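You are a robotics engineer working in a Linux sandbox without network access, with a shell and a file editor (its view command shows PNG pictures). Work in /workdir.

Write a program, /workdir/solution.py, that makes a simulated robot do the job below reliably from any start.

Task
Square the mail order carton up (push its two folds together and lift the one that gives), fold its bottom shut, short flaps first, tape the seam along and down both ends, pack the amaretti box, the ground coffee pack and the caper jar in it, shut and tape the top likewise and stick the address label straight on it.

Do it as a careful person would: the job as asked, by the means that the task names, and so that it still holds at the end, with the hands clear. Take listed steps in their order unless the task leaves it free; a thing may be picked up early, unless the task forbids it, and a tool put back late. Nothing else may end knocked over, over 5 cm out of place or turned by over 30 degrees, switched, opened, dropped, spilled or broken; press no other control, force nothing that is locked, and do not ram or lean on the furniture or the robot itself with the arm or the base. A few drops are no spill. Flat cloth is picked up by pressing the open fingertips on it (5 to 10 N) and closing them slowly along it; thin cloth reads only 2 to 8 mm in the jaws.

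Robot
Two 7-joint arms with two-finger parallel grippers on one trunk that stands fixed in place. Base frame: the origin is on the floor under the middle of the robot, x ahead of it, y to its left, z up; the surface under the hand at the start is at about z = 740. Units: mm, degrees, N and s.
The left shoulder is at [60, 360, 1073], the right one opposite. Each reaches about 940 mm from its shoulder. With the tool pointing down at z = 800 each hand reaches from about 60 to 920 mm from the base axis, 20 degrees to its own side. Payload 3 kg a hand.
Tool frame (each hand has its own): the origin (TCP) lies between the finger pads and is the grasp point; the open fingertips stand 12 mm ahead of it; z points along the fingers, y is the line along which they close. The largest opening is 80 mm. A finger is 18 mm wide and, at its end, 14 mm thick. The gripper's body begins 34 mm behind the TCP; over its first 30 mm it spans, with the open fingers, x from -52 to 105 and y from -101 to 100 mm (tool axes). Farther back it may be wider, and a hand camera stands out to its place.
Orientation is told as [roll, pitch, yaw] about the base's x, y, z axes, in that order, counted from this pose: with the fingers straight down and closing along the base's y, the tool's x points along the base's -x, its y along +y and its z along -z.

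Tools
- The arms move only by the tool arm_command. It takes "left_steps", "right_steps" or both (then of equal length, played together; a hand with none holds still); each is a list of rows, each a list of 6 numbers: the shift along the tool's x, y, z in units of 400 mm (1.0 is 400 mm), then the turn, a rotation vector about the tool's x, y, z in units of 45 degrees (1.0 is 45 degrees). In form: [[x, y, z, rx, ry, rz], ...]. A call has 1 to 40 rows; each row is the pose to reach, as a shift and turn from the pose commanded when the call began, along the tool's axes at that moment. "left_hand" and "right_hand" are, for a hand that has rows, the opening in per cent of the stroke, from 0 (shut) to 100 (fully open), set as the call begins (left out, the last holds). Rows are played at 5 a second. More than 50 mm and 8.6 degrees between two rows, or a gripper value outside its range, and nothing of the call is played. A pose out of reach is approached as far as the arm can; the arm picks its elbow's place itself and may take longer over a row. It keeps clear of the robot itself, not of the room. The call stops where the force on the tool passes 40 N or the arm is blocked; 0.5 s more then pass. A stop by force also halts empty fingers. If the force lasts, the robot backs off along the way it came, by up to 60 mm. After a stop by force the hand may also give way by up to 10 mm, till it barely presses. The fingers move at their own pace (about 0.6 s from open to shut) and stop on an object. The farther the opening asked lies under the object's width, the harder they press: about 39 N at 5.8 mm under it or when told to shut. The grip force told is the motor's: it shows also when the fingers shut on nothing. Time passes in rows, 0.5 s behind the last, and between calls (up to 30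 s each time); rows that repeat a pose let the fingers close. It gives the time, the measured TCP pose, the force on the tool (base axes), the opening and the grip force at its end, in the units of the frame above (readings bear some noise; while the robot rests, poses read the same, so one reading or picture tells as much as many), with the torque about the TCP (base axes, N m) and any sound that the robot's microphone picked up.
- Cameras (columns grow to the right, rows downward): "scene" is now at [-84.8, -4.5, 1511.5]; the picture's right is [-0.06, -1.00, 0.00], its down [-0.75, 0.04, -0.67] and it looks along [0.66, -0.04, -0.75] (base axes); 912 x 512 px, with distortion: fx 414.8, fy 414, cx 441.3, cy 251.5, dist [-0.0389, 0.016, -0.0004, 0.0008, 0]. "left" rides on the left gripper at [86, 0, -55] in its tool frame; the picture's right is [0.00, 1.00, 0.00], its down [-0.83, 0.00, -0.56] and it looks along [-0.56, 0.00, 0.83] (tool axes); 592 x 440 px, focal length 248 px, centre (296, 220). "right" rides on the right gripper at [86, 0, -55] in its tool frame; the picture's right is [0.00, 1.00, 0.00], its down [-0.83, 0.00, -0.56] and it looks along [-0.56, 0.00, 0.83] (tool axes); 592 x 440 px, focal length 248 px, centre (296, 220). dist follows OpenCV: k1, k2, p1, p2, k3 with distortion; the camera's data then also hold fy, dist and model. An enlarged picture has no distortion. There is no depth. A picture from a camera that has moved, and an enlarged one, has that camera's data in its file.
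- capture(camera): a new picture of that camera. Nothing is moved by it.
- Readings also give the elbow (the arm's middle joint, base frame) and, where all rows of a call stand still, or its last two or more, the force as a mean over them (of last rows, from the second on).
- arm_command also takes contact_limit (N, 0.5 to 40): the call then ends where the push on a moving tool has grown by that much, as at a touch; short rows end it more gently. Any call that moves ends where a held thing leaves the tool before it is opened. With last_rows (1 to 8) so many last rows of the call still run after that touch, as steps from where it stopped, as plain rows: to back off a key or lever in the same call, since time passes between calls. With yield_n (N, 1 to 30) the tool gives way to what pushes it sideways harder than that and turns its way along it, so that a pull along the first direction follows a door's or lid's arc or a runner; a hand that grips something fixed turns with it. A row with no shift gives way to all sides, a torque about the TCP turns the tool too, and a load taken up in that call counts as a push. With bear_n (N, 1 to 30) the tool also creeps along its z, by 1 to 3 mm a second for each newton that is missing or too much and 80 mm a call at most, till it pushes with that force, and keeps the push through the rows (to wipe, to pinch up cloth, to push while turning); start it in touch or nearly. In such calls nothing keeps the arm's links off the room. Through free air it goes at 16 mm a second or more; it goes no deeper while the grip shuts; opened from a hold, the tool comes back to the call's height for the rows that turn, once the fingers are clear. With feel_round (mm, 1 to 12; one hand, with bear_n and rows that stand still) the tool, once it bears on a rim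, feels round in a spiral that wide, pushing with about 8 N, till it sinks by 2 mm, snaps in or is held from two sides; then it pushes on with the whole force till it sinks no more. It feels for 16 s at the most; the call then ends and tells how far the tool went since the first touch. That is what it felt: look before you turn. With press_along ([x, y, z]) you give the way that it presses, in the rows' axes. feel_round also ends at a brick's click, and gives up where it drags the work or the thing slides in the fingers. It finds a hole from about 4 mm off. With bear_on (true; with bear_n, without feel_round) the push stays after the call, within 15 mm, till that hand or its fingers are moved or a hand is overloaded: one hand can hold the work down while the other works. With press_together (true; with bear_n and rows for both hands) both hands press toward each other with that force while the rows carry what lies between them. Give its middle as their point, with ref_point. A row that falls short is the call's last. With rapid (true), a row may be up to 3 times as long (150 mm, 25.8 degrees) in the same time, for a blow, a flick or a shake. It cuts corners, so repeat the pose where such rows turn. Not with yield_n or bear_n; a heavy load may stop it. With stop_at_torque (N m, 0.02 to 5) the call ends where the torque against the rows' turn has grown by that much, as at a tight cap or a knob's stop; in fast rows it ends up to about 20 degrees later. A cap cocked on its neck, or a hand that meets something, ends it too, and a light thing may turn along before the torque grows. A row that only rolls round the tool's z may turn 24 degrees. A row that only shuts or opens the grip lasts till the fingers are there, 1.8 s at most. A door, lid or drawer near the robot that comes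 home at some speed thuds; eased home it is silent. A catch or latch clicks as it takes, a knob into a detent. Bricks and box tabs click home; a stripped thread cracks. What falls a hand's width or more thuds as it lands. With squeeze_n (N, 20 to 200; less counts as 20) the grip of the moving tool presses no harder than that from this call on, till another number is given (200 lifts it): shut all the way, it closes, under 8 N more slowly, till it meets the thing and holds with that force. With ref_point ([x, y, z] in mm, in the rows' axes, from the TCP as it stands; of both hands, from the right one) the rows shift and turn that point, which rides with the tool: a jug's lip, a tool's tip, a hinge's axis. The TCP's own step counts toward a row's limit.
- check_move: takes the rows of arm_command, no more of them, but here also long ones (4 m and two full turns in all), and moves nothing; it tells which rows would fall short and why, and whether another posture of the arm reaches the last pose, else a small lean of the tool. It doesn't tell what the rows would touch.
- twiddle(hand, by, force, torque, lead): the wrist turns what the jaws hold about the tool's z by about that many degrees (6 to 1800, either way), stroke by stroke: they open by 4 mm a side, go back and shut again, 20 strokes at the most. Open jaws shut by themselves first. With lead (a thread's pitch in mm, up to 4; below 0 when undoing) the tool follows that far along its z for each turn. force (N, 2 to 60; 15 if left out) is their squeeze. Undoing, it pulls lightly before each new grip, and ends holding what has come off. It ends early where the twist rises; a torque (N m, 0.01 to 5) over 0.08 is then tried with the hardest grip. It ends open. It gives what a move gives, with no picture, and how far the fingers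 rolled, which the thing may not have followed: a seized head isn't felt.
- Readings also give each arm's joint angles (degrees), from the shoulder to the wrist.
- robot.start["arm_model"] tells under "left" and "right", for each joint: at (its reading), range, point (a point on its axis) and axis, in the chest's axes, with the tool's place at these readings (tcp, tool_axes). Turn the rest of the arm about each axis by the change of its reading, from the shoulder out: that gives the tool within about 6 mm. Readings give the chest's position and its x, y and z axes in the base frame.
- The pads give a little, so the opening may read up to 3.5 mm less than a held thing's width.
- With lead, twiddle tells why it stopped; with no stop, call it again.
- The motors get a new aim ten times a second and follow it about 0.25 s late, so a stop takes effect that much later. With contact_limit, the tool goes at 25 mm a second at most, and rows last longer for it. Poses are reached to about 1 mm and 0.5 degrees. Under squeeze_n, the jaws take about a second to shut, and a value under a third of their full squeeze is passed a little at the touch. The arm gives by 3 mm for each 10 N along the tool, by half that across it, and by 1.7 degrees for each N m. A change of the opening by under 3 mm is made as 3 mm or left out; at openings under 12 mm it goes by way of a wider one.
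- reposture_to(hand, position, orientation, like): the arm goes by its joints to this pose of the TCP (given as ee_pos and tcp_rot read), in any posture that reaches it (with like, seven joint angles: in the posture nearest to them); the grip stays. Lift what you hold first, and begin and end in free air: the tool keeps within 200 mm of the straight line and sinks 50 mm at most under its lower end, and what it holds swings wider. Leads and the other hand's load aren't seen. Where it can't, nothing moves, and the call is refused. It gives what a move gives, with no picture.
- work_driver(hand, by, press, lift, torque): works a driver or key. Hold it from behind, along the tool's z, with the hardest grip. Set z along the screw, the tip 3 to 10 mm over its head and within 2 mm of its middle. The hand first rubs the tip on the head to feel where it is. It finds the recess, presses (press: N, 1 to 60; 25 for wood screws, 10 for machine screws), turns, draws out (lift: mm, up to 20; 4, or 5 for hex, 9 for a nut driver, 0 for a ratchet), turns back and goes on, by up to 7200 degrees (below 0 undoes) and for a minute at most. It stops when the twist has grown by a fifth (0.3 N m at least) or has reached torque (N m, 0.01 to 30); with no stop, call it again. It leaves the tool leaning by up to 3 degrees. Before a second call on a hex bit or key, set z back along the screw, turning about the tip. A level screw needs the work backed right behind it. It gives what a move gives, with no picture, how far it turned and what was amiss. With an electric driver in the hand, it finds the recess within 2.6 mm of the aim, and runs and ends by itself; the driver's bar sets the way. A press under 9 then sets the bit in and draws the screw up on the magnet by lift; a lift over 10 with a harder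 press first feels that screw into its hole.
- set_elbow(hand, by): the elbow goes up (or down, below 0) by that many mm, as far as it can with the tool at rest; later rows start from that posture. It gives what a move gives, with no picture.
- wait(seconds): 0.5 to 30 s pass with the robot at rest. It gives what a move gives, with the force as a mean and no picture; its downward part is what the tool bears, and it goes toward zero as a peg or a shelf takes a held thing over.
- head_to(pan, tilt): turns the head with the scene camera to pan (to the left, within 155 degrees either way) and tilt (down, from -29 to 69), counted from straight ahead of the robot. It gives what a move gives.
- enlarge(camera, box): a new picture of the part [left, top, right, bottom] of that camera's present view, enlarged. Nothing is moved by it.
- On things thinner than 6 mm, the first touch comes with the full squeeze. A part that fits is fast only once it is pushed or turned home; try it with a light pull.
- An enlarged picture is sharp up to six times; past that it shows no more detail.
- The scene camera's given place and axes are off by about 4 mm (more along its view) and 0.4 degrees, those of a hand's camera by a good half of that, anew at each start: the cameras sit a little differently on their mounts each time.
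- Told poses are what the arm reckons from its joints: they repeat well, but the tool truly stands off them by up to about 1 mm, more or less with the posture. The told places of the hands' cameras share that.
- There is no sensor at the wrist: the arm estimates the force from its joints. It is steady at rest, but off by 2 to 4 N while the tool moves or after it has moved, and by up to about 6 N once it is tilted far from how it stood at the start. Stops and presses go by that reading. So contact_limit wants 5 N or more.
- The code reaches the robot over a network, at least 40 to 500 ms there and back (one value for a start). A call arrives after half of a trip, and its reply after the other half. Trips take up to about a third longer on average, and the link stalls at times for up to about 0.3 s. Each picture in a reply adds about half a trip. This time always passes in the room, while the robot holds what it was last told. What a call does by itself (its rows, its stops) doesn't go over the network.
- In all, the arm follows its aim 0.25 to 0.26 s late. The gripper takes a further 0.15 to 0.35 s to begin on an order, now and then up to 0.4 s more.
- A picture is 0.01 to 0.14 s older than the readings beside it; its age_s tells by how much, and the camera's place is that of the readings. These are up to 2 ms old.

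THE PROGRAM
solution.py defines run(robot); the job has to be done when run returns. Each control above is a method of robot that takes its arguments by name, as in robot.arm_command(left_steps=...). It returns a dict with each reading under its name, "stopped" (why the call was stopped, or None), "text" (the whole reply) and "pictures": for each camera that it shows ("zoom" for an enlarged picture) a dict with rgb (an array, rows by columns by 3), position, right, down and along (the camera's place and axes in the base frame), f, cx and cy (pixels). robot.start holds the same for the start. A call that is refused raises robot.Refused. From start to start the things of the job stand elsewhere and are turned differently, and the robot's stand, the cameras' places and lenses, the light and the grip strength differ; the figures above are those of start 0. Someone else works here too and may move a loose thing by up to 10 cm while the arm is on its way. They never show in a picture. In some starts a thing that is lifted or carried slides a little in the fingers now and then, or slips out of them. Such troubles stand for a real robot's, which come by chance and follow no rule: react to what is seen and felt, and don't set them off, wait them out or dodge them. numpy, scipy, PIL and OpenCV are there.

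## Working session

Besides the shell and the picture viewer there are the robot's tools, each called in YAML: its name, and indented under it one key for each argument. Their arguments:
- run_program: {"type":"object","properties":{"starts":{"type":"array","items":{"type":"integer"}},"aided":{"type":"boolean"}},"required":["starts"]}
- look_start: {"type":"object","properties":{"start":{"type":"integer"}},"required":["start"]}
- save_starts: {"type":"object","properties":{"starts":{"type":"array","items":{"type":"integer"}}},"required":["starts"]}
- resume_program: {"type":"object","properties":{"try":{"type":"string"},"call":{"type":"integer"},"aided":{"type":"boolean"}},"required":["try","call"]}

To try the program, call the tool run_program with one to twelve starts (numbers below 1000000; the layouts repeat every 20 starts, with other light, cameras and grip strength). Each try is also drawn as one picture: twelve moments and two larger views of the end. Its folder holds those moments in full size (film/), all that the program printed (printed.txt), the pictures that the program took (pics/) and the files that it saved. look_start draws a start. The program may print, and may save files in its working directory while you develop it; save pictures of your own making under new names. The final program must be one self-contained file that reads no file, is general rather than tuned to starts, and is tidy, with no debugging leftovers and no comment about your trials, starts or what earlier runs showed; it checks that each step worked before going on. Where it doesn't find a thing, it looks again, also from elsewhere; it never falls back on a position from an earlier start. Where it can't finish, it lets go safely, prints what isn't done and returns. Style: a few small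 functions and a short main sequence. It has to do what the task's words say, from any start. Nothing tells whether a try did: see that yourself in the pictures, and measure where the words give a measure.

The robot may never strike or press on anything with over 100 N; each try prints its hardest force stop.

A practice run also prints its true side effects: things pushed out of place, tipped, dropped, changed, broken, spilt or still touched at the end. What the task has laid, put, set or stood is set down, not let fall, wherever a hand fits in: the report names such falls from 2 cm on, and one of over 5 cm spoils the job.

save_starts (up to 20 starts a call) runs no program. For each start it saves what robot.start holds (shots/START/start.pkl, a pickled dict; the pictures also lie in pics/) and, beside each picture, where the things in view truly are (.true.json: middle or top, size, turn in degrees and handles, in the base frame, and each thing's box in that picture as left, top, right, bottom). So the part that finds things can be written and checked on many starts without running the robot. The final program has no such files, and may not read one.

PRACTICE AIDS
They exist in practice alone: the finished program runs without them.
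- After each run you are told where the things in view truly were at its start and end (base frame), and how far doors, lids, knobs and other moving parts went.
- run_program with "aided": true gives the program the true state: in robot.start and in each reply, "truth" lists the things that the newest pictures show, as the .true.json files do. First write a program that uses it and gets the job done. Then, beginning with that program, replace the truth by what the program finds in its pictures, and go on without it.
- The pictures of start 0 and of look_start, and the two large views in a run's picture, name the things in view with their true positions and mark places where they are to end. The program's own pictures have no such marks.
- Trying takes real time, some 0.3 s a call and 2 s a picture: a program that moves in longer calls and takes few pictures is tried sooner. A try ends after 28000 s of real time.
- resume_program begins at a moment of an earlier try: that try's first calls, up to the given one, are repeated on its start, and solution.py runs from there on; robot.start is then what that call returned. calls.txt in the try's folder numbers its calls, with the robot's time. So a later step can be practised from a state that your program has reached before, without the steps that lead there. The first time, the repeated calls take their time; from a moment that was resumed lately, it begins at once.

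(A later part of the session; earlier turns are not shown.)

```bash
cd /workdir && sed -n 1,345p src/e_steps.py
```

```text
# ---------------------------------------------------------------- the goods

def sight_good(robot, bench, name, hand):
    def finder(picture):
        return find_good(picture, name, within(bench.goods[name], 260))
    bench.goods[name] = search(finder, name, robot, hand, Place(*bench.goods[name].xy, -20 * SIDE[hand]), CARRY + 20)


def pick_good(robot, bench, name, hand):
    """Takes one of the goods by its top. Gives the grasp and the TCP's height in it."""
    _, width, height = GOODS[name][1]
    grasp, _ = choose_grasp(bench, name, hand)
    robot.move(hand, within_reach(hand, grasp, CARRY).pose(0, 0, CARRY), grasp.pose(0, 0, height + 80), grip=width + 16)
    seen = find_good(robot.picture(hand), name, within(bench.goods[name], 20))
    require(seen is not None, f"the {name} has been moved")
    bench.goods[name] = seen
    grasp, _ = choose_grasp(bench, name, hand)
    over_feeder = gap(bench.feeder_points(), grasp, (-20, 20), (-101, 101)) < 8
    up = max(height + TIP - 16, 46 * over_feeder)
    robot.move(hand, grasp.pose(0, 0, height + 45))
    require(not robot.move(hand, grasp.pose(0, 0, up), step=5, contact_limit=10), f"something is in the way of the {name}")
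    robot.grip(GOODS[name][2], hand, squeeze_n=20)
    require(robot.holds(hand), f"the fingers missed the {name}")
    return grasp, up


def set_down(robot, hand, place, up):
    robot.move(hand, place.pose(0, 0, up + 15), step=30)
    robot.move(hand, place.pose(0, 0, up), step=4, contact_limit=8)
    robot.grip(robot.read(hand, "opening") + 12, hand)
    robot.shift(hand, 70 * Z, step=12)


@contextmanager
def carrying(robot, bench, name, hand, high):
    """Lifts one of the goods that high. After a trouble it is put back, or looked for under the hand if it slipped out."""
    grasp, up = pick_good(robot, bench, name, hand)
    lifted = within_reach(hand, grasp, high).pose(0, 0, high)
    try:
        robot.move(hand, grasp.pose(0, 0, up + 30), step=10)
        robot.move(hand, lifted, step=30)
        yield grasp, up
    except Trouble:
        if robot.holds(hand):
            robot.move(hand, offset(robot.aim[hand], (TABLE + high - robot.aim[hand][0][2]) * Z), lifted, step=20)
            set_down(robot, hand, grasp, up)
        else:
            bench.goods[name] = Place(*robot.aim[hand][0][:2])
        raise


def park_good(robot, bench, name, zones):
    hand, high = choose_hand(bench.goods[name]), CARRY if bench.upright else 140
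    sight_good(robot, bench, name, hand)
    place = choose_parking(bench, name, hand, zones)
    with carrying(robot, bench, name, hand, high) as (grasp, up):
        there = Place(place.x, place.y, SIDE[hand] * place.yaw).moved(-grasp.local(bench.goods[name].world(0 * Z))[0])
        robot.move(hand, within_reach(hand, there, high).pose(0, 0, high), step=30)
        set_down(robot, hand, there, up)
    bench.goods[name] = Place(place.x, place.y, wrap(place.yaw, 180))
    robot.rest(hand)


def make_room(robot, bench):
    """Puts aside those goods that the carton would meet, and slides the flat carton to where it can be opened."""
    def in_the_way(name):
        points = good_points(name, bench.goods[name])
        room = choose_grasp(bench, name, LEFT, boxed=True)[1], spare_reach(LEFT, bench.goods[name])
        return min(*room, *(gap(points, *zone) for zone in zones)) < 6

    bench.spot = choose_spot(bench)
    unmoved = list(GOODS)
    for tolerance in range(1, 12):
        bench.carton = sight_flat_carton(robot, bench.carton)
        flat = choose_flat_place(bench, tolerance)
        zones = opening_zones(bench.carton, flat) + [(bench.carton, (-188, 188), (-134, 134))]
        zones += [(place, (-190, 190), (-125, 125)) for place in between(flat, Place(*bench.spot.xy, 90), 4)]
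        if waiting := list(filter(in_the_way, unmoved)):
            name = max(waiting, key=lambda name: choose_grasp(bench, name, LEFT)[1])
            robot.rest(RIGHT)
            attempt(park_good, robot, bench, name, zones)
            unmoved.remove(name)
        elif flat == bench.carton:
            return
        else:
            slide_flat_carton(robot, bench.carton, flat.moved(yaw=0.15 * (flat.yaw - bench.carton.yaw)))
            bench.carton = flat
    raise Trouble("the flat carton won't slide")


# ---------------------------------------------------------------- setting the carton up

def slide_flat_carton(robot, start, end):
    """Presses on the carton and moves it in small loops, in which it follows the fingers' turn."""
    robot.move(RIGHT, start.pose(-20, 0, 150), start.pose(-20, 0, 40), grip=78)
    robot.move(RIGHT, start.pose(-20, 0, 10), step=3, contact_limit=6)
    up = robot.aim[RIGHT][0][2] - TABLE
    loops = [place.pose(-20 + 8 * sin(45 * k), 8 - 8 * cos(45 * k), up) for k, place in enumerate(between(start, end, 33))]
    robot.move(RIGHT, *loops[:1] * 5, *loops, step=20, bear_n=10)
    robot.shift(RIGHT, 80 * Z, step=20)


def sight_lying_carton(robot, bench):
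    """Tells how far the carton's walls are up."""
    return sight_shape(robot, bench, lying_shape, ([2], [20], [35]), 360)[0]


def push_folds_together(robot, bench):
    """Pushes the two folds together and lifts the right one, till the walls stand."""
    catch = 6.3  # the height at which the right fingertips' edge gets between the two layers

    def at_fold(hand, out, angle, up=0):
        if hand == LEFT:
            lean = np.interp(angle, (35, 50), (10, 24))
            return from_side(frame, hand, 0, out, 0.7 + 9 * sin(lean) + up, lean)
        return from_side(frame, hand, 0, out - 152 * (cos(2) - cos(angle)), catch + 152 * (sin(angle) - sin(2)) + up, 10)

    for _ in range(6):
        bench.carton = sight_flat_carton(robot, bench.carton)
        frame = bench.carton.moved(yaw=-90)
        robot.both(at_fold, (204, 2, 300), (204, 2, 75), grip=60)
        robot.both(at_fold, (204, 2, 18), step=12)
        robot.both(at_fold, (204, 2), (190, 2), (190, 9), (184, 9), step=2.5)
        robot.both(at_fold, (184, 12), (186, 16), (190, 25), (192, 35), step=6)
        push = (robot.force(LEFT) - robot.read(RIGHT, "ft_force")) @ frame.axes[:, 1] / 2
        if 3 < push < 17:
            break
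        robot.both(at_fold, (190, 20), (190, 4), (204, 4), step=6)
        robot.both(at_fold, (215, 4, 300))
        robot.rest(LEFT)
        catch += 0.9 if push > 9 else -0.9
    else:
        raise Trouble("the carton's fold does not give")
    robot.both(at_fold, *[(192, angle) for angle in range(38, 83, 4)], step=11)
    robot.shift(RIGHT, frame.axes @ (0, -12, 12), step=4)
    robot.shift(RIGHT, frame.axes @ (0, -80, 30), step=8)
    robot.shift(LEFT, frame.axes @ (0, 20, 100), step=20)
    robot.rest(LEFT)


def open_carton(robot, bench):
    if sight_lying_carton(robot, bench) < 18:
        push_folds_together(robot, bench)
    require(sight_lying_carton(robot, bench) > 18, "the carton fell flat again")


def stand_carton_up(robot, bench):
    """Lifts the carton by its upper bottom flap and stands it at the spot, bottom up."""
    shear = sight_lying_carton(robot, bench)
    lying, standing = bench.carton, Place(*bench.spot.xy, 90)
    up = 2 * WIDTH * sin(shear) + 6
    robot.rest(RIGHT)

    def pinch(place, across, up, lean):
        return place.pose(-5, across, up, yaw=180, roll=-lean)

    robot.move(LEFT, pinch(lying, 140, 260, 25), pinch(lying, 171, up + 54, 55), grip=48)
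    robot.move(LEFT, pinch(lying, 159, up + 9, 55), pinch(lying, 117, up, 55), step=12)
    require(robot.grip(0, LEFT, squeeze_n=200) > 1, "the fingers missed the flap")
    back = -WIDTH * sin(shear)
    over = within_reach(LEFT, lying, 268)
    robot.move(LEFT, pinch(lying, 111, up + 74, 45), pinch(over, 0, 268, 0), pinch(standing, back, 268, 0), step=12)
    robot.move(LEFT, pinch(standing, back, 249, 0), step=4)
    robot.grip(30, LEFT)
    robot.shift(LEFT, 60 * Z, step=15)
    robot.rest(LEFT)
    bench.carton = standing
    sight_carton(robot, bench, 28)


def square_carton(robot, bench):
    """Shears the carton past square by its short flaps and back, so that it stays square."""
    start, _, _ = sight_carton(robot, bench, 28)
    first = bench.carton
    inset = 15 * cos(start)  # towards the blunt corners, where a finger has room
    aside = np.clip(19 - 41 * sin(start) / cos(start), 3, 9)  # sets the inner fingers midway between the flaps

    def pinch(hand, shear, up, aside=0):
        place = Place(first.x, first.y, first.yaw - (shear - start) / 7)
        flap = place.moved(SIDE[hand] * (LENGTH - 1), 0, shear + 180)
        return flap.pose(SIDE[hand] * inset, SIDE[hand] * aside, up)

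    robot.both(pinch, (start, 320, aside), grip=24)
    robot.both(pinch, (start, 285, aside), step=20)
    require(not robot.both(pinch, (start, 243, aside), step=5, contact_limit=8), "a finger met the edge of a flap")
    robot.both(pinch, (start, 243), grip=0)
    require(robot.grip(0, LEFT, RIGHT, squeeze_n=200) > 1, "the fingers missed a short flap")
    robot.both(pinch, *[(shear, 255) for shear in (*np.linspace(start, 140, 20), *np.linspace(135, 90, 9))], step=10)
    robot.both(pinch, (90, 245), step=4)
    robot.grip(30, LEFT, RIGHT)
    robot.both(pinch, (90, 320), step=20)
    robot.rest(LEFT)
    bench.carton = first.moved(yaw=(start - 90) / 7)
    require(sight_carton(robot, bench)[0] > 76, "the carton did not stay square")


def turn_carton_to_spot(robot, bench):
    """Takes the carton by its near long flap and sets it on the spot, its seam pointing at the robot."""
    shear, _, _ = sight_carton(robot, bench)
    robot.rest(RIGHT)
    spring_back = WIDTH * (cos(80) - cos(shear))  # of its walls, once it hangs
    there = bench.spot.moved(spring_back, yaw=2 - 2 * left_hands_end(bench))  # folding the short flaps turns it back

    def pinch(place, up):
        return place.pose(WIDTH * cos(shear), WIDTH * sin(shear), up, yaw=180)

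    robot.move(LEFT, pinch(bench.carton, 320), grip=30)
    robot.move(LEFT, pinch(bench.carton, 245), step=10)
    require(robot.grip(0, LEFT) > 1, "the fingers missed the long flap")
    robot.move(LEFT, pinch(bench.carton, 263), pinch(there, 263), step=8)
    robot.move(LEFT, pinch(there, 247), step=4)
    robot.grip(30, LEFT)
    robot.shift(LEFT, 60 * Z, step=15)
    robot.rest(LEFT)
    bench.carton = bench.spot
    sight_carton(robot, bench, 80)
    require(distance(bench.carton.xy, bench.spot.xy) < 15 and abs(bench.carton.yaw - there.yaw) < 6, "the carton is off its spot")


# ---------------------------------------------------------------- flaps

def left_hands_end(bench):
    """1 if the left hand reaches the carton's far end, else -1."""
    return 1 if spare_reach(LEFT, bench.spot, 189) > -55 else -1


def stroke_short_flaps(robot, bench, deep):
    """Each hand's inner finger strokes one short flap in; deep: far enough for it to stay below level."""
    def stroke(hand, end, up, out=3):
        return from_side(bench.carton, hand, left_hands_end(bench) * SIDE[hand] * (end + 54), out, bench.rim - 4 + up, 18)

    robot.both(stroke, (100, 130, 120), (130, 105), grip=80)
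    robot.both(stroke, (130, 42), step=20)
    inside = [(68, -3), (72, -28), (80, -37), (92, -37)] if deep else [(64, -12)]
    robot.both(stroke, (90, 46), (70, 31), (62, 10), *inside, step=6)
    robot.both(stroke, *[(70, -33), (66, -18)] * deep, (64, 30), step=8)
    robot.both(stroke, (90, 110), (90, 130, 150), step=25)


def on_long_flap(box, hand, rim, fold):
    """The pose that holds that side's long flap folded in so far, pushing from outside."""
    radius, clear = np.clip(56 - fold / 4, 45, 56), 2 + 9 * abs(cos(40 + fold))
    out, up = WIDTH - radius * sin(fold) + clear * cos(fold), radius * cos(fold) + clear * sin(fold)
    return from_side(box, hand, 0, out, rim + up, 40)


def release_long_flaps(robot, bench):
    box, rim = bench.carton, bench.rim
    robot.both(lambda hand, fold: on_long_flap(box, hand, rim, fold), *[(fold,) for fold in range(80, 19, -10)], step=12)
    robot.both(lambda hand: from_side(box, hand, 0, 130, rim + 120, 40), (), step=20)
    robot.rest(LEFT)
    require(sight_carton(robot, bench, short=90, long=40)[2] > 25, "the long flaps sprang back")


def fold_short_bottom_flaps(robot, bench):
    sight_carton(robot, bench, 80)
    stroke_short_flaps(robot, bench, deep=True)
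    robot.rest(LEFT)
    shear, short, _ = sight_carton(robot, bench, short=95)
    require(short > 75 and abs(shear - 90) < 7, "the short flaps did not stay down")


def fold_long_bottom_flaps(robot, bench):
    sight_carton(robot, bench, short=95)
    box, rim = bench.carton, bench.rim
    robot.both(lambda hand: from_side(box, hand, 0, 140, rim + 130, 40), (), grip=80)
    robot.both(lambda hand: from_side(box, hand, 0, 100, rim + 58, 40), (), step=25)
    robot.both(lambda hand, fold: on_long_flap(box, hand, rim, fold), *[(fold,) for fold in range(0, 93, 4)], step=6)
    release_long_flaps(robot, bench)


def splay_top(robot, bench):
    """Creases the long top flaps outward, so that a hand can reach into the carton."""
    sight_carton(robot, bench)
    box = bench.carton

    def inside(hand, out, up):
        return from_side(box, hand, 0, out, WALL + up, 25)

    def arc(angle):
        clear = 2 + 9 * abs(cos(angle - 25))
        return WIDTH + 58 * sin(angle) - clear * cos(angle), 58 * cos(angle) + clear * sin(angle)

    robot.both(inside, (170, 150), grip=40)
    robot.both(inside, (130, 130), (52, 100), step=25)
    robot.both(inside, (52, 58), *map(arc, range(0, 106, 5)), step=7)
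    robot.both(inside, *map(arc, range(100, 39, -10)), (120, 130), step=15)
    robot.rest(LEFT)
    require(sight_carton(robot, bench, long=-52)[2] < -35, "the long flaps sprang back")


def fold_top(robot, bench):
    """The left hand's body keeps the short flaps down till the first long flap covers them."""
    sight_carton(robot, bench, long=-52)
    box = bench.carton
    stroke_short_flaps(robot, bench, deep=False)

    def push(hand, *folds):
        robot.move(hand, *[on_long_flap(box, hand, WALL, fold) for fold in folds], step=6)

    def get_under(hand):
        robot.move(hand, from_side(box, hand, 0, 190, 220, 40), from_side(box, hand, 0, 175, 130, 40), step=20, grip=80)

    robot.move(LEFT, box.pose(0, 35, 220, yaw=-90), grip=0)
    robot.move(LEFT, box.pose(0, 35, 130, yaw=-90), step=15)
    robot.move(LEFT, box.pose(0, 35, 74, yaw=-90), step=4)
    get_under(RIGHT)
    push(RIGHT, *range(-70, 41, 5))
    robot.move(LEFT, box.pose(0, 45, 100, yaw=-90), box.pose(0, 55, 220, yaw=-90), step=10)
    push(RIGHT, *range(45, 96, 5))
    get_under(LEFT)
    push(LEFT, *range(-70, 96, 5))
    release_long_flaps(robot, bench)


# ---------------------------------------------------------------- tape

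GUN_GRIP = (-40, -16, 29)  # where the handle is held, in the lying gun's coordinates
ROLLER = np.array([181, 34, 0])  # from the roller's axis to there: along the handle, and towards the roll


def propped(pose):
    """The pose pitched so that the handle's end lies against the hand, and the gun can't swing in the fingers."""
    return pose[0], pose[1] @ turn(Y, -18)


def handy(gun):
    """The gun's place, or the nearest one at which the hand reaches the front of its handle."""
    way = gun.world(GUN_GRIP)[:2] - SHOULDER[RIGHT]
    return Place(*(gun.xy - way * max(0, 1 - 830 / np.linalg.norm(way))), gun.yaw)


def sight_gun(robot, near):
    return search(lambda picture: find_gun(picture, within(near, 350)), "tape gun", robot, RIGHT, near.moved(-40), 280)


def grasp_gun(robot, place):
    grasp = propped(place.pose(*GUN_GRIP))
    robot.move(RIGHT, offset(grasp, 180 * Z), offset(grasp, 60 * Z), grip=52)
    require(not robot.move(RIGHT, grasp, step=5, contact_limit=12), "something is in the way of the tape gun")
    require(abs(robot.grip(0, RIGHT, squeeze_n=200) - 22) < 4, "the fingers missed the tape gun's handle")
```

```bash
cd /workdir && sed -n 346,670p src/e_steps.py; cat dev.py mk.sh tr.sh lg.sh
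```

```text
def release_gun(robot):
    robot.grip(52, RIGHT)
    robot.shift(RIGHT, 60 * Z, step=15)


def drag_gun(robot, start, end):
    """Slides the gun over the table by the rear of its handle."""
    grasp_gun(robot, start.moved(-85))
    robot.shift(RIGHT, np.r_[end.xy - start.xy, 0], step=8)
    release_gun(robot)


def take_gun(robot, bench):
    place = sight_gun(robot, bench.dropped_gun or bench.gun)
    if not bench.dropped_gun:
        bench.gun = place
    if handy(place) != place:
        drag_gun(robot, place, handy(place))
        place = sight_gun(robot, handy(place))
    grasp_gun(robot, place)
    handle = place.world(patch((-130, -90), (-20, -12)) + 37 * Z)
    require(robot.picture(RIGHT).shows("red", handle).mean() > 0.5, "the tape gun has been moved")


def return_gun(robot, bench):
    grasp = propped(handy(bench.gun).pose(*GUN_GRIP))
    robot.move(RIGHT, offset(grasp, 250 * Z), offset(grasp, 30 * Z))
    robot.move(RIGHT, grasp, step=4, contact_limit=10)
    release_gun(robot)
    bench.dropped_gun = None
    if handy(bench.gun) != bench.gun:
        drag_gun(robot, handy(bench.gun), bench.gun)
    robot.rest(RIGHT)


@contextmanager
def using_gun(robot, bench):
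    """Lifts the tape gun and lays it back, also after a trouble. If it slips out, it is looked for under the hand."""
    take_gun(robot, bench)
    try:
        robot.shift(RIGHT, 60 * Z, step=10)
        robot.shift(RIGHT, 200 * Z, step=25)
        yield
        return_gun(robot, bench)
    except Trouble:
        if robot.holds(RIGHT):
            robot.shift(RIGHT, (0, -150, 120), step=20)
            return_gun(robot, bench)
        else:
            bench.dropped_gun = Place(*robot.aim[RIGHT][0][:2])
        raise


def hold_long_flaps(robot, bench):
    """The left hand straddles the seam and wipes both long flaps down; the right one looks from the side."""
    box, rim = bench.carton, bench.rim
    robot.move(LEFT, box.pose(-70, 0, rim + 130), box.pose(-70, 0, rim + 85), grip=80)
    robot.move(LEFT, box.pose(-70, 0, rim + 56), step=6)
    for fold in range(50, 91, 10):
        out, up = WIDTH - 60 * sin(fold) + 2 * cos(fold), 60 * cos(fold) + 2 * sin(fold) + TIP - 3 * (fold == 90)
        robot.move(LEFT, box.pose(-70, 0, rim + up), step=4, grip=2 * out)
    robot.move(RIGHT, box.pose(30, -170, rim + 190, yaw=90))
    picture = robot.picture(RIGHT)
    seen, _, match = picture.fit(picture.carton_mask(bench.upright), lambda: carton_shape(90, 90, 90, bench.upright), box)
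    require(match > 0.75 and distance(seen.xy, box.xy) < 10, "the long flaps did not go down")


class Roller:
    """Leads the gun's roller round the carton: its places are (along, up from the top, the handle's tilt, across)."""

    def __init__(self, robot, box, rim):
        self.robot, self.box, self.top = robot, box, rim + 2
        self.felt = np.zeros(3)  # the carton's offset from where it was seen, in its own axes

    def pose(self, along, up, tilt, across=0):
        return self.box.pose(*self.felt + (along, across, self.top + up), yaw=-90, roll=90, pitch=-tilt)

    def grasp(self, place):
        return propped(offset(self.pose(*place), tool=ROLLER))

    def reaches(self, *places):
        return self.robot.reaches(RIGHT, *map(self.grasp, places))

    def roll(self, *places, step=4):
        self.robot.move(RIGHT, *map(self.grasp, places), step=step)

    def push(self, place, outward):
        """Goes there and tells the carton's push, from the wrist's force and torque together."""
        self.roll(place)
        way = self.box.axes @ outward
        lever = np.cross(self.pose(*place)[0] - self.robot.aim[RIGHT][0], way) / 1000
        force, torque = self.robot.read(RIGHT, "ft_force"), self.robot.read(RIGHT, "ft_torque")
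        return (force @ way + 50 * torque @ lever) / (1 + 50 * lever @ lever)

    def press(self, outward, clear, *places):
        """Creeps up to a face from so far off. Then it goes deeper from place to place, till the tape is well pressed on."""
        self.felt += clear * outward
        pushes = []
        while len(pushes) < 4 or pushes[-1] < np.mean(pushes[:3]) + 2:
            require(len(pushes) < 20, "the roller does not meet the carton")
            self.felt -= 1.5 * outward
            pushes.append(self.push(places[0], outward))
        for place in places:
            self.felt -= np.clip(0.7 * (np.mean(pushes[:3]) + 5.5 - pushes[-1]), 0, 1.5) * outward
            pushes.append(self.push(place, outward))


def run_tape(robot, box, rim):
    """Rolls tape up the far end, along the seam and down the near end, and cuts it."""
    roller = Roller(robot, box, rim)
    roller.roll((40, 80, 30, -250), (110, 45, 10, -60), (140, 25, 0), step=30)
    roller.roll((140, -48, 0), step=12)
    roller.press(X, 17, *[(116, up, 0) for up in (-48, -48, -48, -40, -31, -22, -13)])
    roller.roll((116, 0, 0), (117, 7, 3), (114, 14, 6), (103, 20, 10))
    roller.press(Z, 12, *[(along, 10, 10) for along in (103, 103, 103, 103, 97, 91, 85)])
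    roller.roll((70, 9, 10), step=5)
    robot.shift(LEFT, 30 * Z, step=5)
    robot.shift(LEFT, box.axes @ (0, 170, 60), step=25, grip=80)
    roller.roll((-80, 9, 12), step=5)
    robot.move(LEFT, from_side(box, LEFT, 30, 82, rim + 53, 40))
    robot.move(LEFT, from_side(box, LEFT, 30, 52, rim + 18, 40), step=10)
    robot.move(LEFT, from_side(box, LEFT, 30, 52, rim + 1, 40), step=2)
    roller.roll((-116, 10, 11), (-124, 14, 11), (-136, 11, 11), (-136, -4, 15), (-136, -10, 50))
    # The flatter the gun lies, the harder it can press without prising the fingers apart.
    tilt = next((tilt for tilt in (74, 68, 60) if roller.reaches((-141, -9, tilt), (-120, -49, tilt))), 50)
    roller.press(-X, 19, *[(-122, up, tilt) for up in (-9, -9, -9, -17, -25, -33, -41, -49)])
    roller.roll((-122, -50, 42), (-124, -50, 36), (-128, -50, 27))
    robot.shift(RIGHT, box.axes @ (-20, 0, 0), step=4)
    robot.shift(RIGHT, (-10, -70, 20), step=10)
    robot.shift(LEFT, (0, 20, 30), step=8)
    robot.shift(RIGHT, (0, -150, 60))
    robot.rest(LEFT)


def is_taped(robot, bench):
    """Looks at the strip from above and from beyond each end, where it has to stand out from the wall."""
    sight_carton(robot, bench, short=90, long=90)
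    box, rim = bench.carton, bench.rim
    seam, ends = box.world(block(range(-100, 101, 5), (-8, 8), [rim + 4])), []
    covered = robot.picture(RIGHT).shows("tape", seam)
    for end, yaw in ((-1, 0), (1, 180)):
        robot.move(RIGHT, box.pose(end * 110, 0, rim + 150, yaw))
        picture = robot.picture(RIGHT)
        covered |= picture.shows("tape", seam)
        strip, wall = (picture.tones_at(box.world(block([end * 115], (-out, out), rim - np.arange(12, 32, 2)))) for out in (8, 45))
        ends.append(distance(strip[:, :2], wall[:, :2]) > 0.055)
    return min(part.mean() for part in (covered, *ends)) > 0.8


def tape_seam(robot, bench):
    sight_carton(robot, bench, short=90, long=40)
    robot.rest(RIGHT)
    hold_long_flaps(robot, bench)
    with using_gun(robot, bench):
        run_tape(robot, bench.carton, bench.rim)
    require(is_taped(robot, bench), "the tape does not cover the seam and both ends")


# ---------------------------------------------------------------- turning over and packing

def quarter_turn(robot, box, grasp, heights, axes):
    """Squeezes the carton between the hands at grasp (along, up, from its middle) and tips it away from the robot."""
    def squeeze(hand, angle, clear, lift):
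        tipped = box.axes @ turn(Y, angle)
        middle = box.world((0, 0, heights[0] * cos(angle) + heights[1] * sin(angle) + lift))
        return middle + tipped @ (grasp[0], SIDE[hand] * (91.8 + clear), grasp[1]), tipped @ axes[hand]

    robot.both(squeeze, (0, 40, 30), grip=40)
    robot.both(squeeze, (0, 8, 0), step=20)
    robot.both(squeeze, (0, -4, 0), (0, -4, 12), step=3)
    robot.both(squeeze, *[(angle, -4, 12) for angle in range(5, 91, 5)], step=20)
    require((robot.read(LEFT, "ft_force") - robot.read(RIGHT, "ft_force"))[1] > 10, "the carton slipped from between the hands")
    robot.both(squeeze, (90, -4, 1), (90, 10, 1), step=3)
    robot.both(squeeze, (90, 40, 30), step=25)


def turn_over(robot, bench):
    sight_carton(robot, bench, short=90, long=90)
    box, origin = bench.carton, Place(0, 0)
    robot.both(lambda hand: from_side(box, hand, -68, 170, 290, 40), ())
    quarter_turn(robot, box, (-68, 75), (94.7, 114), {hand: from_side(origin, hand, 0, 0, 0, 82)[1] for hand in SIDE})
    axes = {hand: turn(Y, -90) @ from_side(origin, hand, 0, 0, 0, 78)[1] @ turn(Z, 180) for hand in SIDE}
    quarter_turn(robot, box, (-15.5, 68), (114, 94.7), axes)
    robot.both(lambda hand: (box.world((30, SIDE[hand] * 170, 230)), robot.aim[hand][1]), ())
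    robot.both(lambda hand: box.pose(0, SIDE[hand] * 230, 300), ())
    robot.rest(LEFT)
    bench.upright = True


PACKING = {  # where each goes (along, across, the hand's yaw), the TCP's height there, and where it is lowered
    "amaretti box": ((-57, 15, -180), 77, -40),
    "ground coffee pack": ((60, 15, 0), 77, 52),
    "caper jar": ((3, -41, -90), 69, 3),
}


def is_packed(robot, bench, name):
    """Looks into the carton for one of the goods that was last held over it."""
    box, (colour, size, _) = bench.carton, GOODS[name]
    along, across, _ = box.local(bench.goods[name].world(0 * Z))
    if abs(along) > LENGTH or abs(across) > WIDTH:
        return False
    robot.move(LEFT, box.pose(along, across, CARRY, PACKING[name][0][2]))
    floor = box.world(block(range(-100, 101, 4), range(-64, 65, 4), [size[2] + 7]))
    return robot.picture(LEFT).shows(colour, floor).sum() * 4 ** 2 > 0.2 * size[0] * size[1]


def lower_into_carton(robot, bench, name):
    box, ((along, across, yaw), low, entry) = bench.carton, PACKING[name]
    with carrying(robot, bench, name, LEFT, CARRY):
        robot.move(LEFT, *[box.pose(entry, across + out, up, yaw) for out, up in ((150, CARRY), (0, CARRY), (0, 185))])
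        robot.move(LEFT, box.pose(entry, across, 110, yaw), box.pose(along, across, 95, yaw),
                   box.pose(along, across, low, yaw), step=5, contact_limit=15)
        require(robot.aim[LEFT][0][2] < TABLE + low + 14, f"the {name} does not go into the carton")
    robot.grip(robot.read(LEFT, "opening") + 9, LEFT, bear_n=12)
    bench.goods[name] = box.moved(along, across)
    robot.shift(LEFT, 60 * Z, step=12)


def pack_good(robot, bench, name):
    if is_packed(robot, bench, name):
        return
    sight_good(robot, bench, name, choose_hand(bench.goods[name]))
    if min(choose_grasp(bench, name, LEFT)[1], spare_reach(LEFT, bench.goods[name])) < -5:
        park_good(robot, bench, name, [(bench.carton, (-130, 130), (-160, 160))])
    robot.rest(LEFT)
    sight_carton(robot, bench, long=-52)
    robot.rest(RIGHT)
    lower_into_carton(robot, bench, name)
    require(is_packed(robot, bench, name), f"the {name} is not in the carton")


def pack_goods(robot, bench):
    robot.rest(RIGHT)
    for name in list(bench.goods):
        attempt(pack_good, robot, bench, name)
        del bench.goods[name]
    robot.rest(LEFT)


# ---------------------------------------------------------------- the label

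def clear_the_feeder(robot, bench):
    """Pushes the carton to the right as far as the hand needs to get at the label."""
    sight_carton(robot, bench, short=90, long=90)
    box = bench.carton
    for shift in range(0, 200, 10):
        points = box.moved(0, -shift).world(patch((-114, 114), (-78, 78)))
        if min(gap(points, bench.label, (-235, -57), (-50, 50)), gap(points, bench.label, (-150, -57), (-115, 0))) > 10:
            break
    if shift:
        robot.rest(RIGHT)
        robot.move(LEFT, from_side(box, LEFT, 0, 110, 200, 25), grip=80)
        robot.move(LEFT, from_side(box, LEFT, 0, 100, 90, 25), step=20)
        robot.move(LEFT, from_side(box, LEFT, 0, 87 - shift, 90, 25), from_side(box, LEFT, 0, 105 - shift, 95, 25), step=8)
        robot.rest(LEFT)
        bench.carton = box.moved(0, -shift)
        sight_carton(robot, bench, short=90, long=90)


def peel_label(robot, bench):
    def finder(picture):
        return find_label(picture, within(bench.label, 200))
    bench.label = search(finder, "label", robot, RIGHT, bench.label.moved(-40), 270)

    def pinch(along, up):
        return bench.label.pose(along, 0, up, yaw=90, pitch=-55)

    robot.move(RIGHT, bench.carton.pose(-60, -60, 320, yaw=90), pinch(-125, 260), pinch(-115, 150), grip=30)
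    robot.move(RIGHT, pinch(-85, 95), step=15)
    robot.move(RIGHT, pinch(-55, 77), step=4)
    robot.move(RIGHT, pinch(-52, 85), step=3, grip=16)
    robot.move(RIGHT, pinch(-47, 93), step=3)
    robot.grip(0, RIGHT, squeeze_n=20)
    robot.move(RIGHT, pinch(-65, 100), pinch(-85, 125), pinch(-85, 160), step=5)
    robot.move(RIGHT, pinch(-85, 250), step=15)


def lay_label(robot, box):
    """Lays the label lengthwise on the right half of the top, from its far end, and presses it on."""
    top = WALL + 2

    def held(along, up):
        return box.pose(along, -36, top + up, yaw=90, pitch=-30)

    def press(along, across, lean):
        place = box.moved(along, across, -10)
        robot.move(LEFT, from_side(place, LEFT, 0, 23, top + 28, lean), from_side(place, LEFT, 0, 0, top + 16, lean), step=20)
        robot.move(LEFT, from_side(place, LEFT, 0, 0, top - 3 + 9 * sin(lean), lean), step=3)

    robot.move(RIGHT, held(10, 140), step=25)
    robot.move(RIGHT, held(10, 103), held(2, 92), held(-12, 77), held(-26, 58), held(-35, 42), held(-40, 30), step=4)
    robot.move(LEFT, from_side(box, LEFT, 55, 180, 260, 45), from_side(box, LEFT, 55, 70, 190, 45), grip=0)
    press(46, -14, 45)
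    robot.grip(16, RIGHT)
    robot.move(RIGHT, held(-56, 30), step=3)
    with suppress(OutOfReach):
        robot.move(RIGHT, held(-85, 55), step=8)
        robot.move(RIGHT, box.pose(-85, -90, 270, yaw=90), step=25)
    robot.rest(RIGHT)
    for along in (40, 2, -36):
        robot.shift(LEFT, 15 * Z, step=8)
        press(along, -36, 25)
    robot.shift(LEFT, 25 * Z, step=8)
    robot.rest(LEFT)


def label_on_carton(robot, box):
    robot.move(RIGHT, box.pose(0, -36, 330))
    return find_label(robot.picture(RIGHT), within(box, 90), WALL + 4)


def stick_label(robot, bench):
    if label_on_carton(robot, bench.carton) is None:
        clear_the_feeder(robot, bench)
        peel_label(robot, bench)
        lay_label(robot, bench.carton)
    label = label_on_carton(robot, bench.carton)
    robot.rest(RIGHT)
    require(label is not None and abs(wrap(label.yaw - bench.carton.yaw, 180)) < 8, "the label is not straight on the carton")


# ================================================================ development overlay
import json as _json, pickle as _pickle, time as _time, traceback as _tb
np.set_printoptions(precision=1, suppress=True, linewidth=200)
_log = open('log.txt', 'w')
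def _p(*a): print(*a, file=_log, flush=True)
class _Spy:
    def __init__(s, c):
        s.c = c; s.start = c.start; s.n = 0; s.T = {}; s.pics = {}; s.Refused = c.Refused; s.note(c.start); s.n = CALL0; s.last = c.start
    def note(s, r):
        s.n += 1
        if r.get('pictures'):
            s.now = {t['name'].replace('mail order carton ', ''): t for t in r.get('truth') or []}
            s.T.update(s.now); s.pics[s.n] = s.now
        return r
    def __getattr__(s, name):
        def call(**kw):
            r = s.note(getattr(s.c, name)(**kw))
            if name in ('arm_command', 'wait', 'reposture_to'):
                s.last = r
                hs = [h for h in SIDE if h + '_steps' in kw or h == kw.get('hand')] or list(SIDE)
                fr = [f for f in _tb.extract_stack()[:-1] if f.name not in ('call', 'play', 'move', 'shift', 'both', 'grip', 'force', 'roll', 'carry_good', '__enter__', '__exit__', 'push', '_play', 'press')][-1]
                _p('[%d] %s:%d t=%.0f' % (s.n, fr.name + '-REPOSTURE' * (name == 'reposture_to'), fr.lineno, r['clock']), ' | '.join('%s p%s r%s F%s T%s o%.1f g%d e%d' % (h[0], np.array(r[h + '_ee_pos']), np.array(r[h + '_tcp_rot']).round().astype(int), np.array(r[h + '_ft_force']), (100 * np.array(r[h + '_ft_torque'])).round().astype(int), r[h + '_opening'], r[h + '_finger_force'], r[h + '_elbow'][2]) for h in hs), np.round(r[hs[0] + '_joint angles']).astype(int) if fr.name == 'rest' else '', r['text'].split('clock:')[0].strip()[:200])
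            elif name in ('capture', 'enlarge'):
                _p('[%d] picture %s' % (s.n, kw['camera']), s.carton(s.now), s.gun(s.now))
                d = dict(list(r['pictures'].values())[-1] if name == 'enlarge' else r['pictures'][kw['camera']]); f = 'p%03d_%s' % (s.n, kw['camera'])
                cv2.imwrite(f + '.png', d.pop('rgb')[:, :, 2::-1]); _json.dump(d, open(f + '.json', 'w'), default=lambda v: np.asarray(v).tolist())
            return r
        return call
    def gun(s, T):
        t = T.get('red tape gun')
        return 'gun%s y%d t%d h%s' % (t['centre'], t['yaw'], t['tilt'], t['handles'][0]) if t and t['centre'][2] > 775 else ''
    def carton(s, T):
        o = ['%s=%d' % (''.join(w[0] for w in n.split()), t['now']) for n, t in sorted(T.items()) if 'now' in t]
        if 'left wall' in T and 'right wall' in T:
            a, b = (np.array(T[k]['centre']) for k in ('left wall', 'right wall')); d = a - b
            o.append('C%s yaw %.1f' % ((a + b) / 2, wrap(np.degrees(np.arctan2(d[1], d[0])), 180, 45)))
        elif 'inside' in T: o.append('I%s %s' % (T['inside']['top'], T['inside']['yaw']))
        return ' '.join(o)
_fit = Picture.fit
_search = search
def search(finder, what, robot, hand, near, up):
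    found = _search(finder, what, robot, hand, near, up)
    t = robot.controls.now.get({'label': 'address label', 'tape gun': 'red tape gun', 'flat carton': 'mail order carton'}.get(what, what))
    p = found[0] if isinstance(found, tuple) else found
    e = ''
    if t:
        q = Place(*t['centre'][:2], t['yaw']).moved(75 * (what == 'flat carton')); e = 'err %.1f %.1f %.1f' % (p.x - q.x, p.y - q.y, wrap(p.yaw - q.yaw, 90))
    _p('   saw %s (%.1f %.1f %.1f)' % (what, p.x, p.y, p.yaw), found[1] if isinstance(found, tuple) else '', e, 'match %.2f' % Picture.last_match)
    return found
def _fit2(s, *a, **k):
    r = _fit(s, *a, **k); Picture.last_match = r[2]; Picture.last = r[0]; return r
Picture.fit = _fit2
def run(controls):
    spy = _Spy(controls); robot = Robot(spy); t0 = _time.time(); names = [s.__name__ for s in STEPS]; name = 'survey'
    try:
        if FROM:
            d = _pickle.load(open('/workdir/runs/%s/after_%s.pkl' % (FROM[0], FROM[1]), 'rb'))
            P = lambda v: Place(*v) if isinstance(v, tuple) else {k: P(x) for k, x in v.items()} if isinstance(v, dict) else v
            robot.camera_error = d.pop('camera_error', robot.camera_error)
            bench = Bench(**{k: P(v) for k, v in d.items()})
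        else: bench = attempt(survey, robot); _p('camera error', robot.camera_error[RIGHT], 'front', bench.front, 'spot', choose_spot(bench))
        for step in STEPS[names.index(FROM[1]) + 1 if FROM else 0:]:
            name = step.__name__; _p('==', name)
            DO(step, robot, bench)
            U = lambda v: (v.x, v.y, v.yaw) if isinstance(v, Place) else {k: U(x) for k, x in v.items()} if isinstance(v, dict) else v
            _pickle.dump({'camera_error': robot.camera_error, **{k: U(v) for k, v in vars(bench).items()}}, open('after_%s.pkl' % name, 'wb'))
            _p('-- done', name, 'at call', spy.n)
            if name == UNTIL: break
        print('reached', name, 'call', spy.n)
    except Exception as e:
        _p(_tb.format_exc()); print('FAILED in', name, 'call', spy.n, repr(e)[:200])
        try: robot.picture('scene')
        except Exception: pass
    _json.dump(spy.pics, open('truth.json', 'w'))
    print('clock', spy.last['clock'], 'real %.0f s' % (_time.time() - t0))
def DO(step, robot, bench): attempt(step, robot, bench) if RETRY else step(robot, bench)
RETRY = True
_let_go = Robot.let_go
def _lg(s):
    _p('!! TROUBLE', _tb.format_exc().strip().split('\n')[-1][:200]); s.picture('scene'); _let_go(s)
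Robot.let_go = _lg
_share = Picture.shows
def _sh(s, c, p):
    v = _share(s, c, p); _p('   shows %s %.2f (%d)' % (c, v.mean(), v.sum())); return v
Picture.shows = _sh
_hold = hold_long_flaps
def hold_long_flaps(robot, bench):
    try: _hold(robot, bench)
    finally: _p('   held at (%.1f %.1f %.1f) match %.2f' % (Picture.last.x, Picture.last.y, Picture.last.yaw, Picture.last_match))
_push = Roller.push
def _pu(s, place, outward):
    v = _push(s, place, outward); _p('   push %.1f at' % v, place, s.felt); return v
Roller.push = _pu
def tape_bottom(robot, bench): tape_seam(robot, bench)
def tape_top(robot, bench): tape_seam(robot, bench)
STEPS = STEPS[:7] + (tape_bottom,) + STEPS[8:12] + (tape_top,) + STEPS[13:]
#!/bin/bash
# mk.sh [until] [from_run after_step]: builds solution.py with the dev overlay
cd /workdir; cat src/[a-f]_*.py > main.py; cat main.py dev.py > solution.py
echo "UNTIL='${1:-}'" >> solution.py
if [ -n "$2" ]; then C=$(grep -- "-- done $3 at" runs/$2/log.txt | awk '{print $NF}'); echo "FROM=('$2','$3'); CALL0=$C" >> solution.py; echo "resume $2 call $C"; else echo "FROM=None; CALL0=0" >> solution.py; fi
[ -f extra.py ] && cat extra.py >> solution.py
python3 -m py_compile solution.py
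#!/bin/bash
# tr.sh RUN_startS n [max]: the n lines before each trouble
grep -B${2:-2} -m${3:-9} "TROUBLE" /workdir/runs/$1/log.txt | sed 's/  */ /g; s/\[ /[/g; s/ \]/]/g; s/\. / /g; s/\.\]/]/g; s/ t=[0-9]*//; s/the commanded pose.*//; s/<run_path>\.//; s/ T\[[^]]*\]//g' | cut -c1-210
#!/bin/bash
# lg.sh run [from_step] [to_step]: compact log
sed -n "/^== ${2:-}/,/^-- done ${3:-zzz}/p" /workdir/runs/$1*/log.txt | grep -v " rest:\| search:" | sed 's/  */ /g; s/\[ /[/g; s/ \]/]/g; s/\. / /g; s/\.\]/]/g; s/ t=[0-9]*//; s/the commanded pose.*//' | cut -c1-230
```

```bash
cd /workdir && ./tr.sh 072_start7 4; echo; ./tr.sh 072_start15 4; echo; ./tr.sh 072_start1 5 1
```

```text
 saw carton (563.5 -160.2 19.1) [93.6 -2.1 -61.3] match 0.97
[247] rest:456 r p[451.1 -559.6 1100.6] r[0 0 0] F[1.1 -1.8 -1.1] o40.0 g0 e1392 [2 -23 -26 135 -11 65 -18] 
[248] pick_good:704 l p[578.1 221.9 869.7] r[0 0 0] F[0.7 0.7 -2] o68.0 g0 e1343 
[249] picture left bbf=90 btf=-53 fbf=90 ftf=-52 lbf=90 ltf=0 rbf=90 rtf=0 rw=87 I[559.0, -160.0, 748.0] 19.0 
!! TROUBLE Trouble: the amaretti box has been moved
--
 saw carton (563.5 -159.2 17.9) [94.8 -2.4 -61.6] match 0.96
[262] rest:456 r p[450.4 -558.9 1099.6] r[0 0 0] F[1.7 -1.8 0.4] o52.0 g0 e1393 [2 -23 -26 136 -11 65 -18] 
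[263] pick_good:704 l p[578.1 222.1 870.1] r[0 0 0] F[0.1 -0.7 -1.4] o68.0 g0 e1343 
[264] picture left bbf=90 btf=-53 fbf=90 ftf=-52 lbf=90 ltf=0 rbf=90 rtf=0 rw=87 I[559.0, -160.0, 748.0] 19.0 
!! TROUBLE Trouble: the amaretti box has been moved
--
 saw carton (564.2 -160.2 18.8) [94.2 -2.4 -62.8] match 0.97
[277] rest:456 r p[450.3 -559.4 1100.1] r[0 0 0] F[1 -1.5 -1.1] o64.0 g0 e1393 [2 -23 -26 136 -11 65 -18] 
[278] pick_good:704 l p[577.7 221 869.3] r[0 0 0] F[0.5 -0.2 -0.3] o68.0 g0 e1340 
[279] picture left bbf=90 btf=-53 fbf=90 ftf=-52 lbf=90 ltf=0 rbf=90 rtf=0 rw=87 I[559.0, -160.0, 748.0] 19.0 
!! TROUBLE Trouble: the amaretti box has been moved
--
[283] let_go:466 r p[450.7 -560.2 1099.8] r[0 0 0] F[1.8 -1.4 -1.2] o76.0 g0 e1393 
[284] let_go:467 r p[450.6 -559.9 1159.8] r[0 0 0] F[0.8 -0.8 -0.6] o76.0 g0 e1391 
[285] rest:456 l p[449.2 420.6 1100.6] r[0 0 0] F[0.2 -0.8 0.5] o80.0 g0 e1379 [-40 -32 28 142 16 68 -23] 
[286] rest:456 r p[450.3 -560.6 1100.1] r[0 0 0] F[2.7 -1.7 -1.3] o76.0 g0 e1393 [2 -22 -26 135 -11 65 -18] 
!! TROUBLE Trouble: the amaretti box has been moved
--
[509] rest:456 r p[453.1 -562 1099.9] r[0 0 0] F[0.5 -1.6 -1.7] o16.4 g0 e1358 [-145 36 126 134 -30 72 -3] 
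[510] rest-REPOSTURE:459 r p[450.2 -559.9 1100.4] r[0 0 0] F[1.5 -1.1 -2.1] o16.4 g0 e1392 [3 -23 -27 135 -11 66 -18] 
[511] lay_label:1336 l p[671.3 -264 878.7] r[0 -45 -76] F[-2.3 3.2 -0.7] o0.0 g0 e1136 
[512] lay_label:1337 l p[668.6 -268.2 891.2] r[0 -25 -76] F[-0.8 2.1 0.2] o0.0 g0 e1070 
!! TROUBLE OutOfReach: a pose is out of reach

[145] grasp_gun:1032 r p[643.8 -738.9 768.2] r[0 -17 7] F[-0.6 -1.2 -0.4] o22.0 g26 e1214 
[146] picture right bbf=89 btf=0 bw=92 fbf=89 ftf=1 lbf=89 ltf=-1 lw=87 rbf=91 I[574.0, -145.0, 921.0] -158.0 
 shows red 1.00 (10)
[147] using_gun:1075 r p[644 -738.5 828.5] r[0 -18 7] F[0.3 0.4 0] o0.0 g19 e1249 
!! TROUBLE Trouble: the arm was stopped: stopped in row 6 (right hand): the held thing left the tool; 
--
[172] grasp_gun:1032 r p[643.6 -753.8 770.1] r[0 -18 18] F[-1.5 -0.3 3.2] o22.0 g26 e1210 
[173] picture right bbf=89 btf=1 bw=92 fbf=89 ftf=1 lbf=89 lw=87 rbf=90 rtf=0 rw=87 C[570.5 -147 871] yaw 22.1 
 shows red 1.00 (10)
[174] using_gun:1075 r p[643.8 -753.9 830] r[0 -18 18] F[-1.8 0.2 -0.4] o0.0 g20 e1244 
!! TROUBLE Trouble: the arm was stopped: stopped in row 6 (right hand): the held thing left the tool; 

[237] return_gun:1061 r p[539.8 -767.8 800.6] r[-1 -19 34] F[-2.2 1.3 -0.5] o27.3 g31 e1277 
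[238] return_gun:1062 r p[539 -767.7 769.5] r[0 -19 34] F[-3.2 0.3 -0.2] o27.0 g32 e1260 
[239] release_gun:1036 r p[539.2 -767.8 768.9] r[0 -18 33] F[-1.3 0.4 -0.1] o51.9 g0 e1259 
[240] release_gun:1037 r p[539.6 -767.2 829.1] r[0 -18 33] F[-1.4 1.4 -1] o51.9 g0 e1292 
[241] rest:456 r p[450.1 -560.5 1100.1] r[0 0 0] F[-0.6 -0.3 -0.2] o51.9 g0 e1398 [-35 -20 8 136 2 64 -29] 
!! TROUBLE Trouble: the roller does not meet the carton
```

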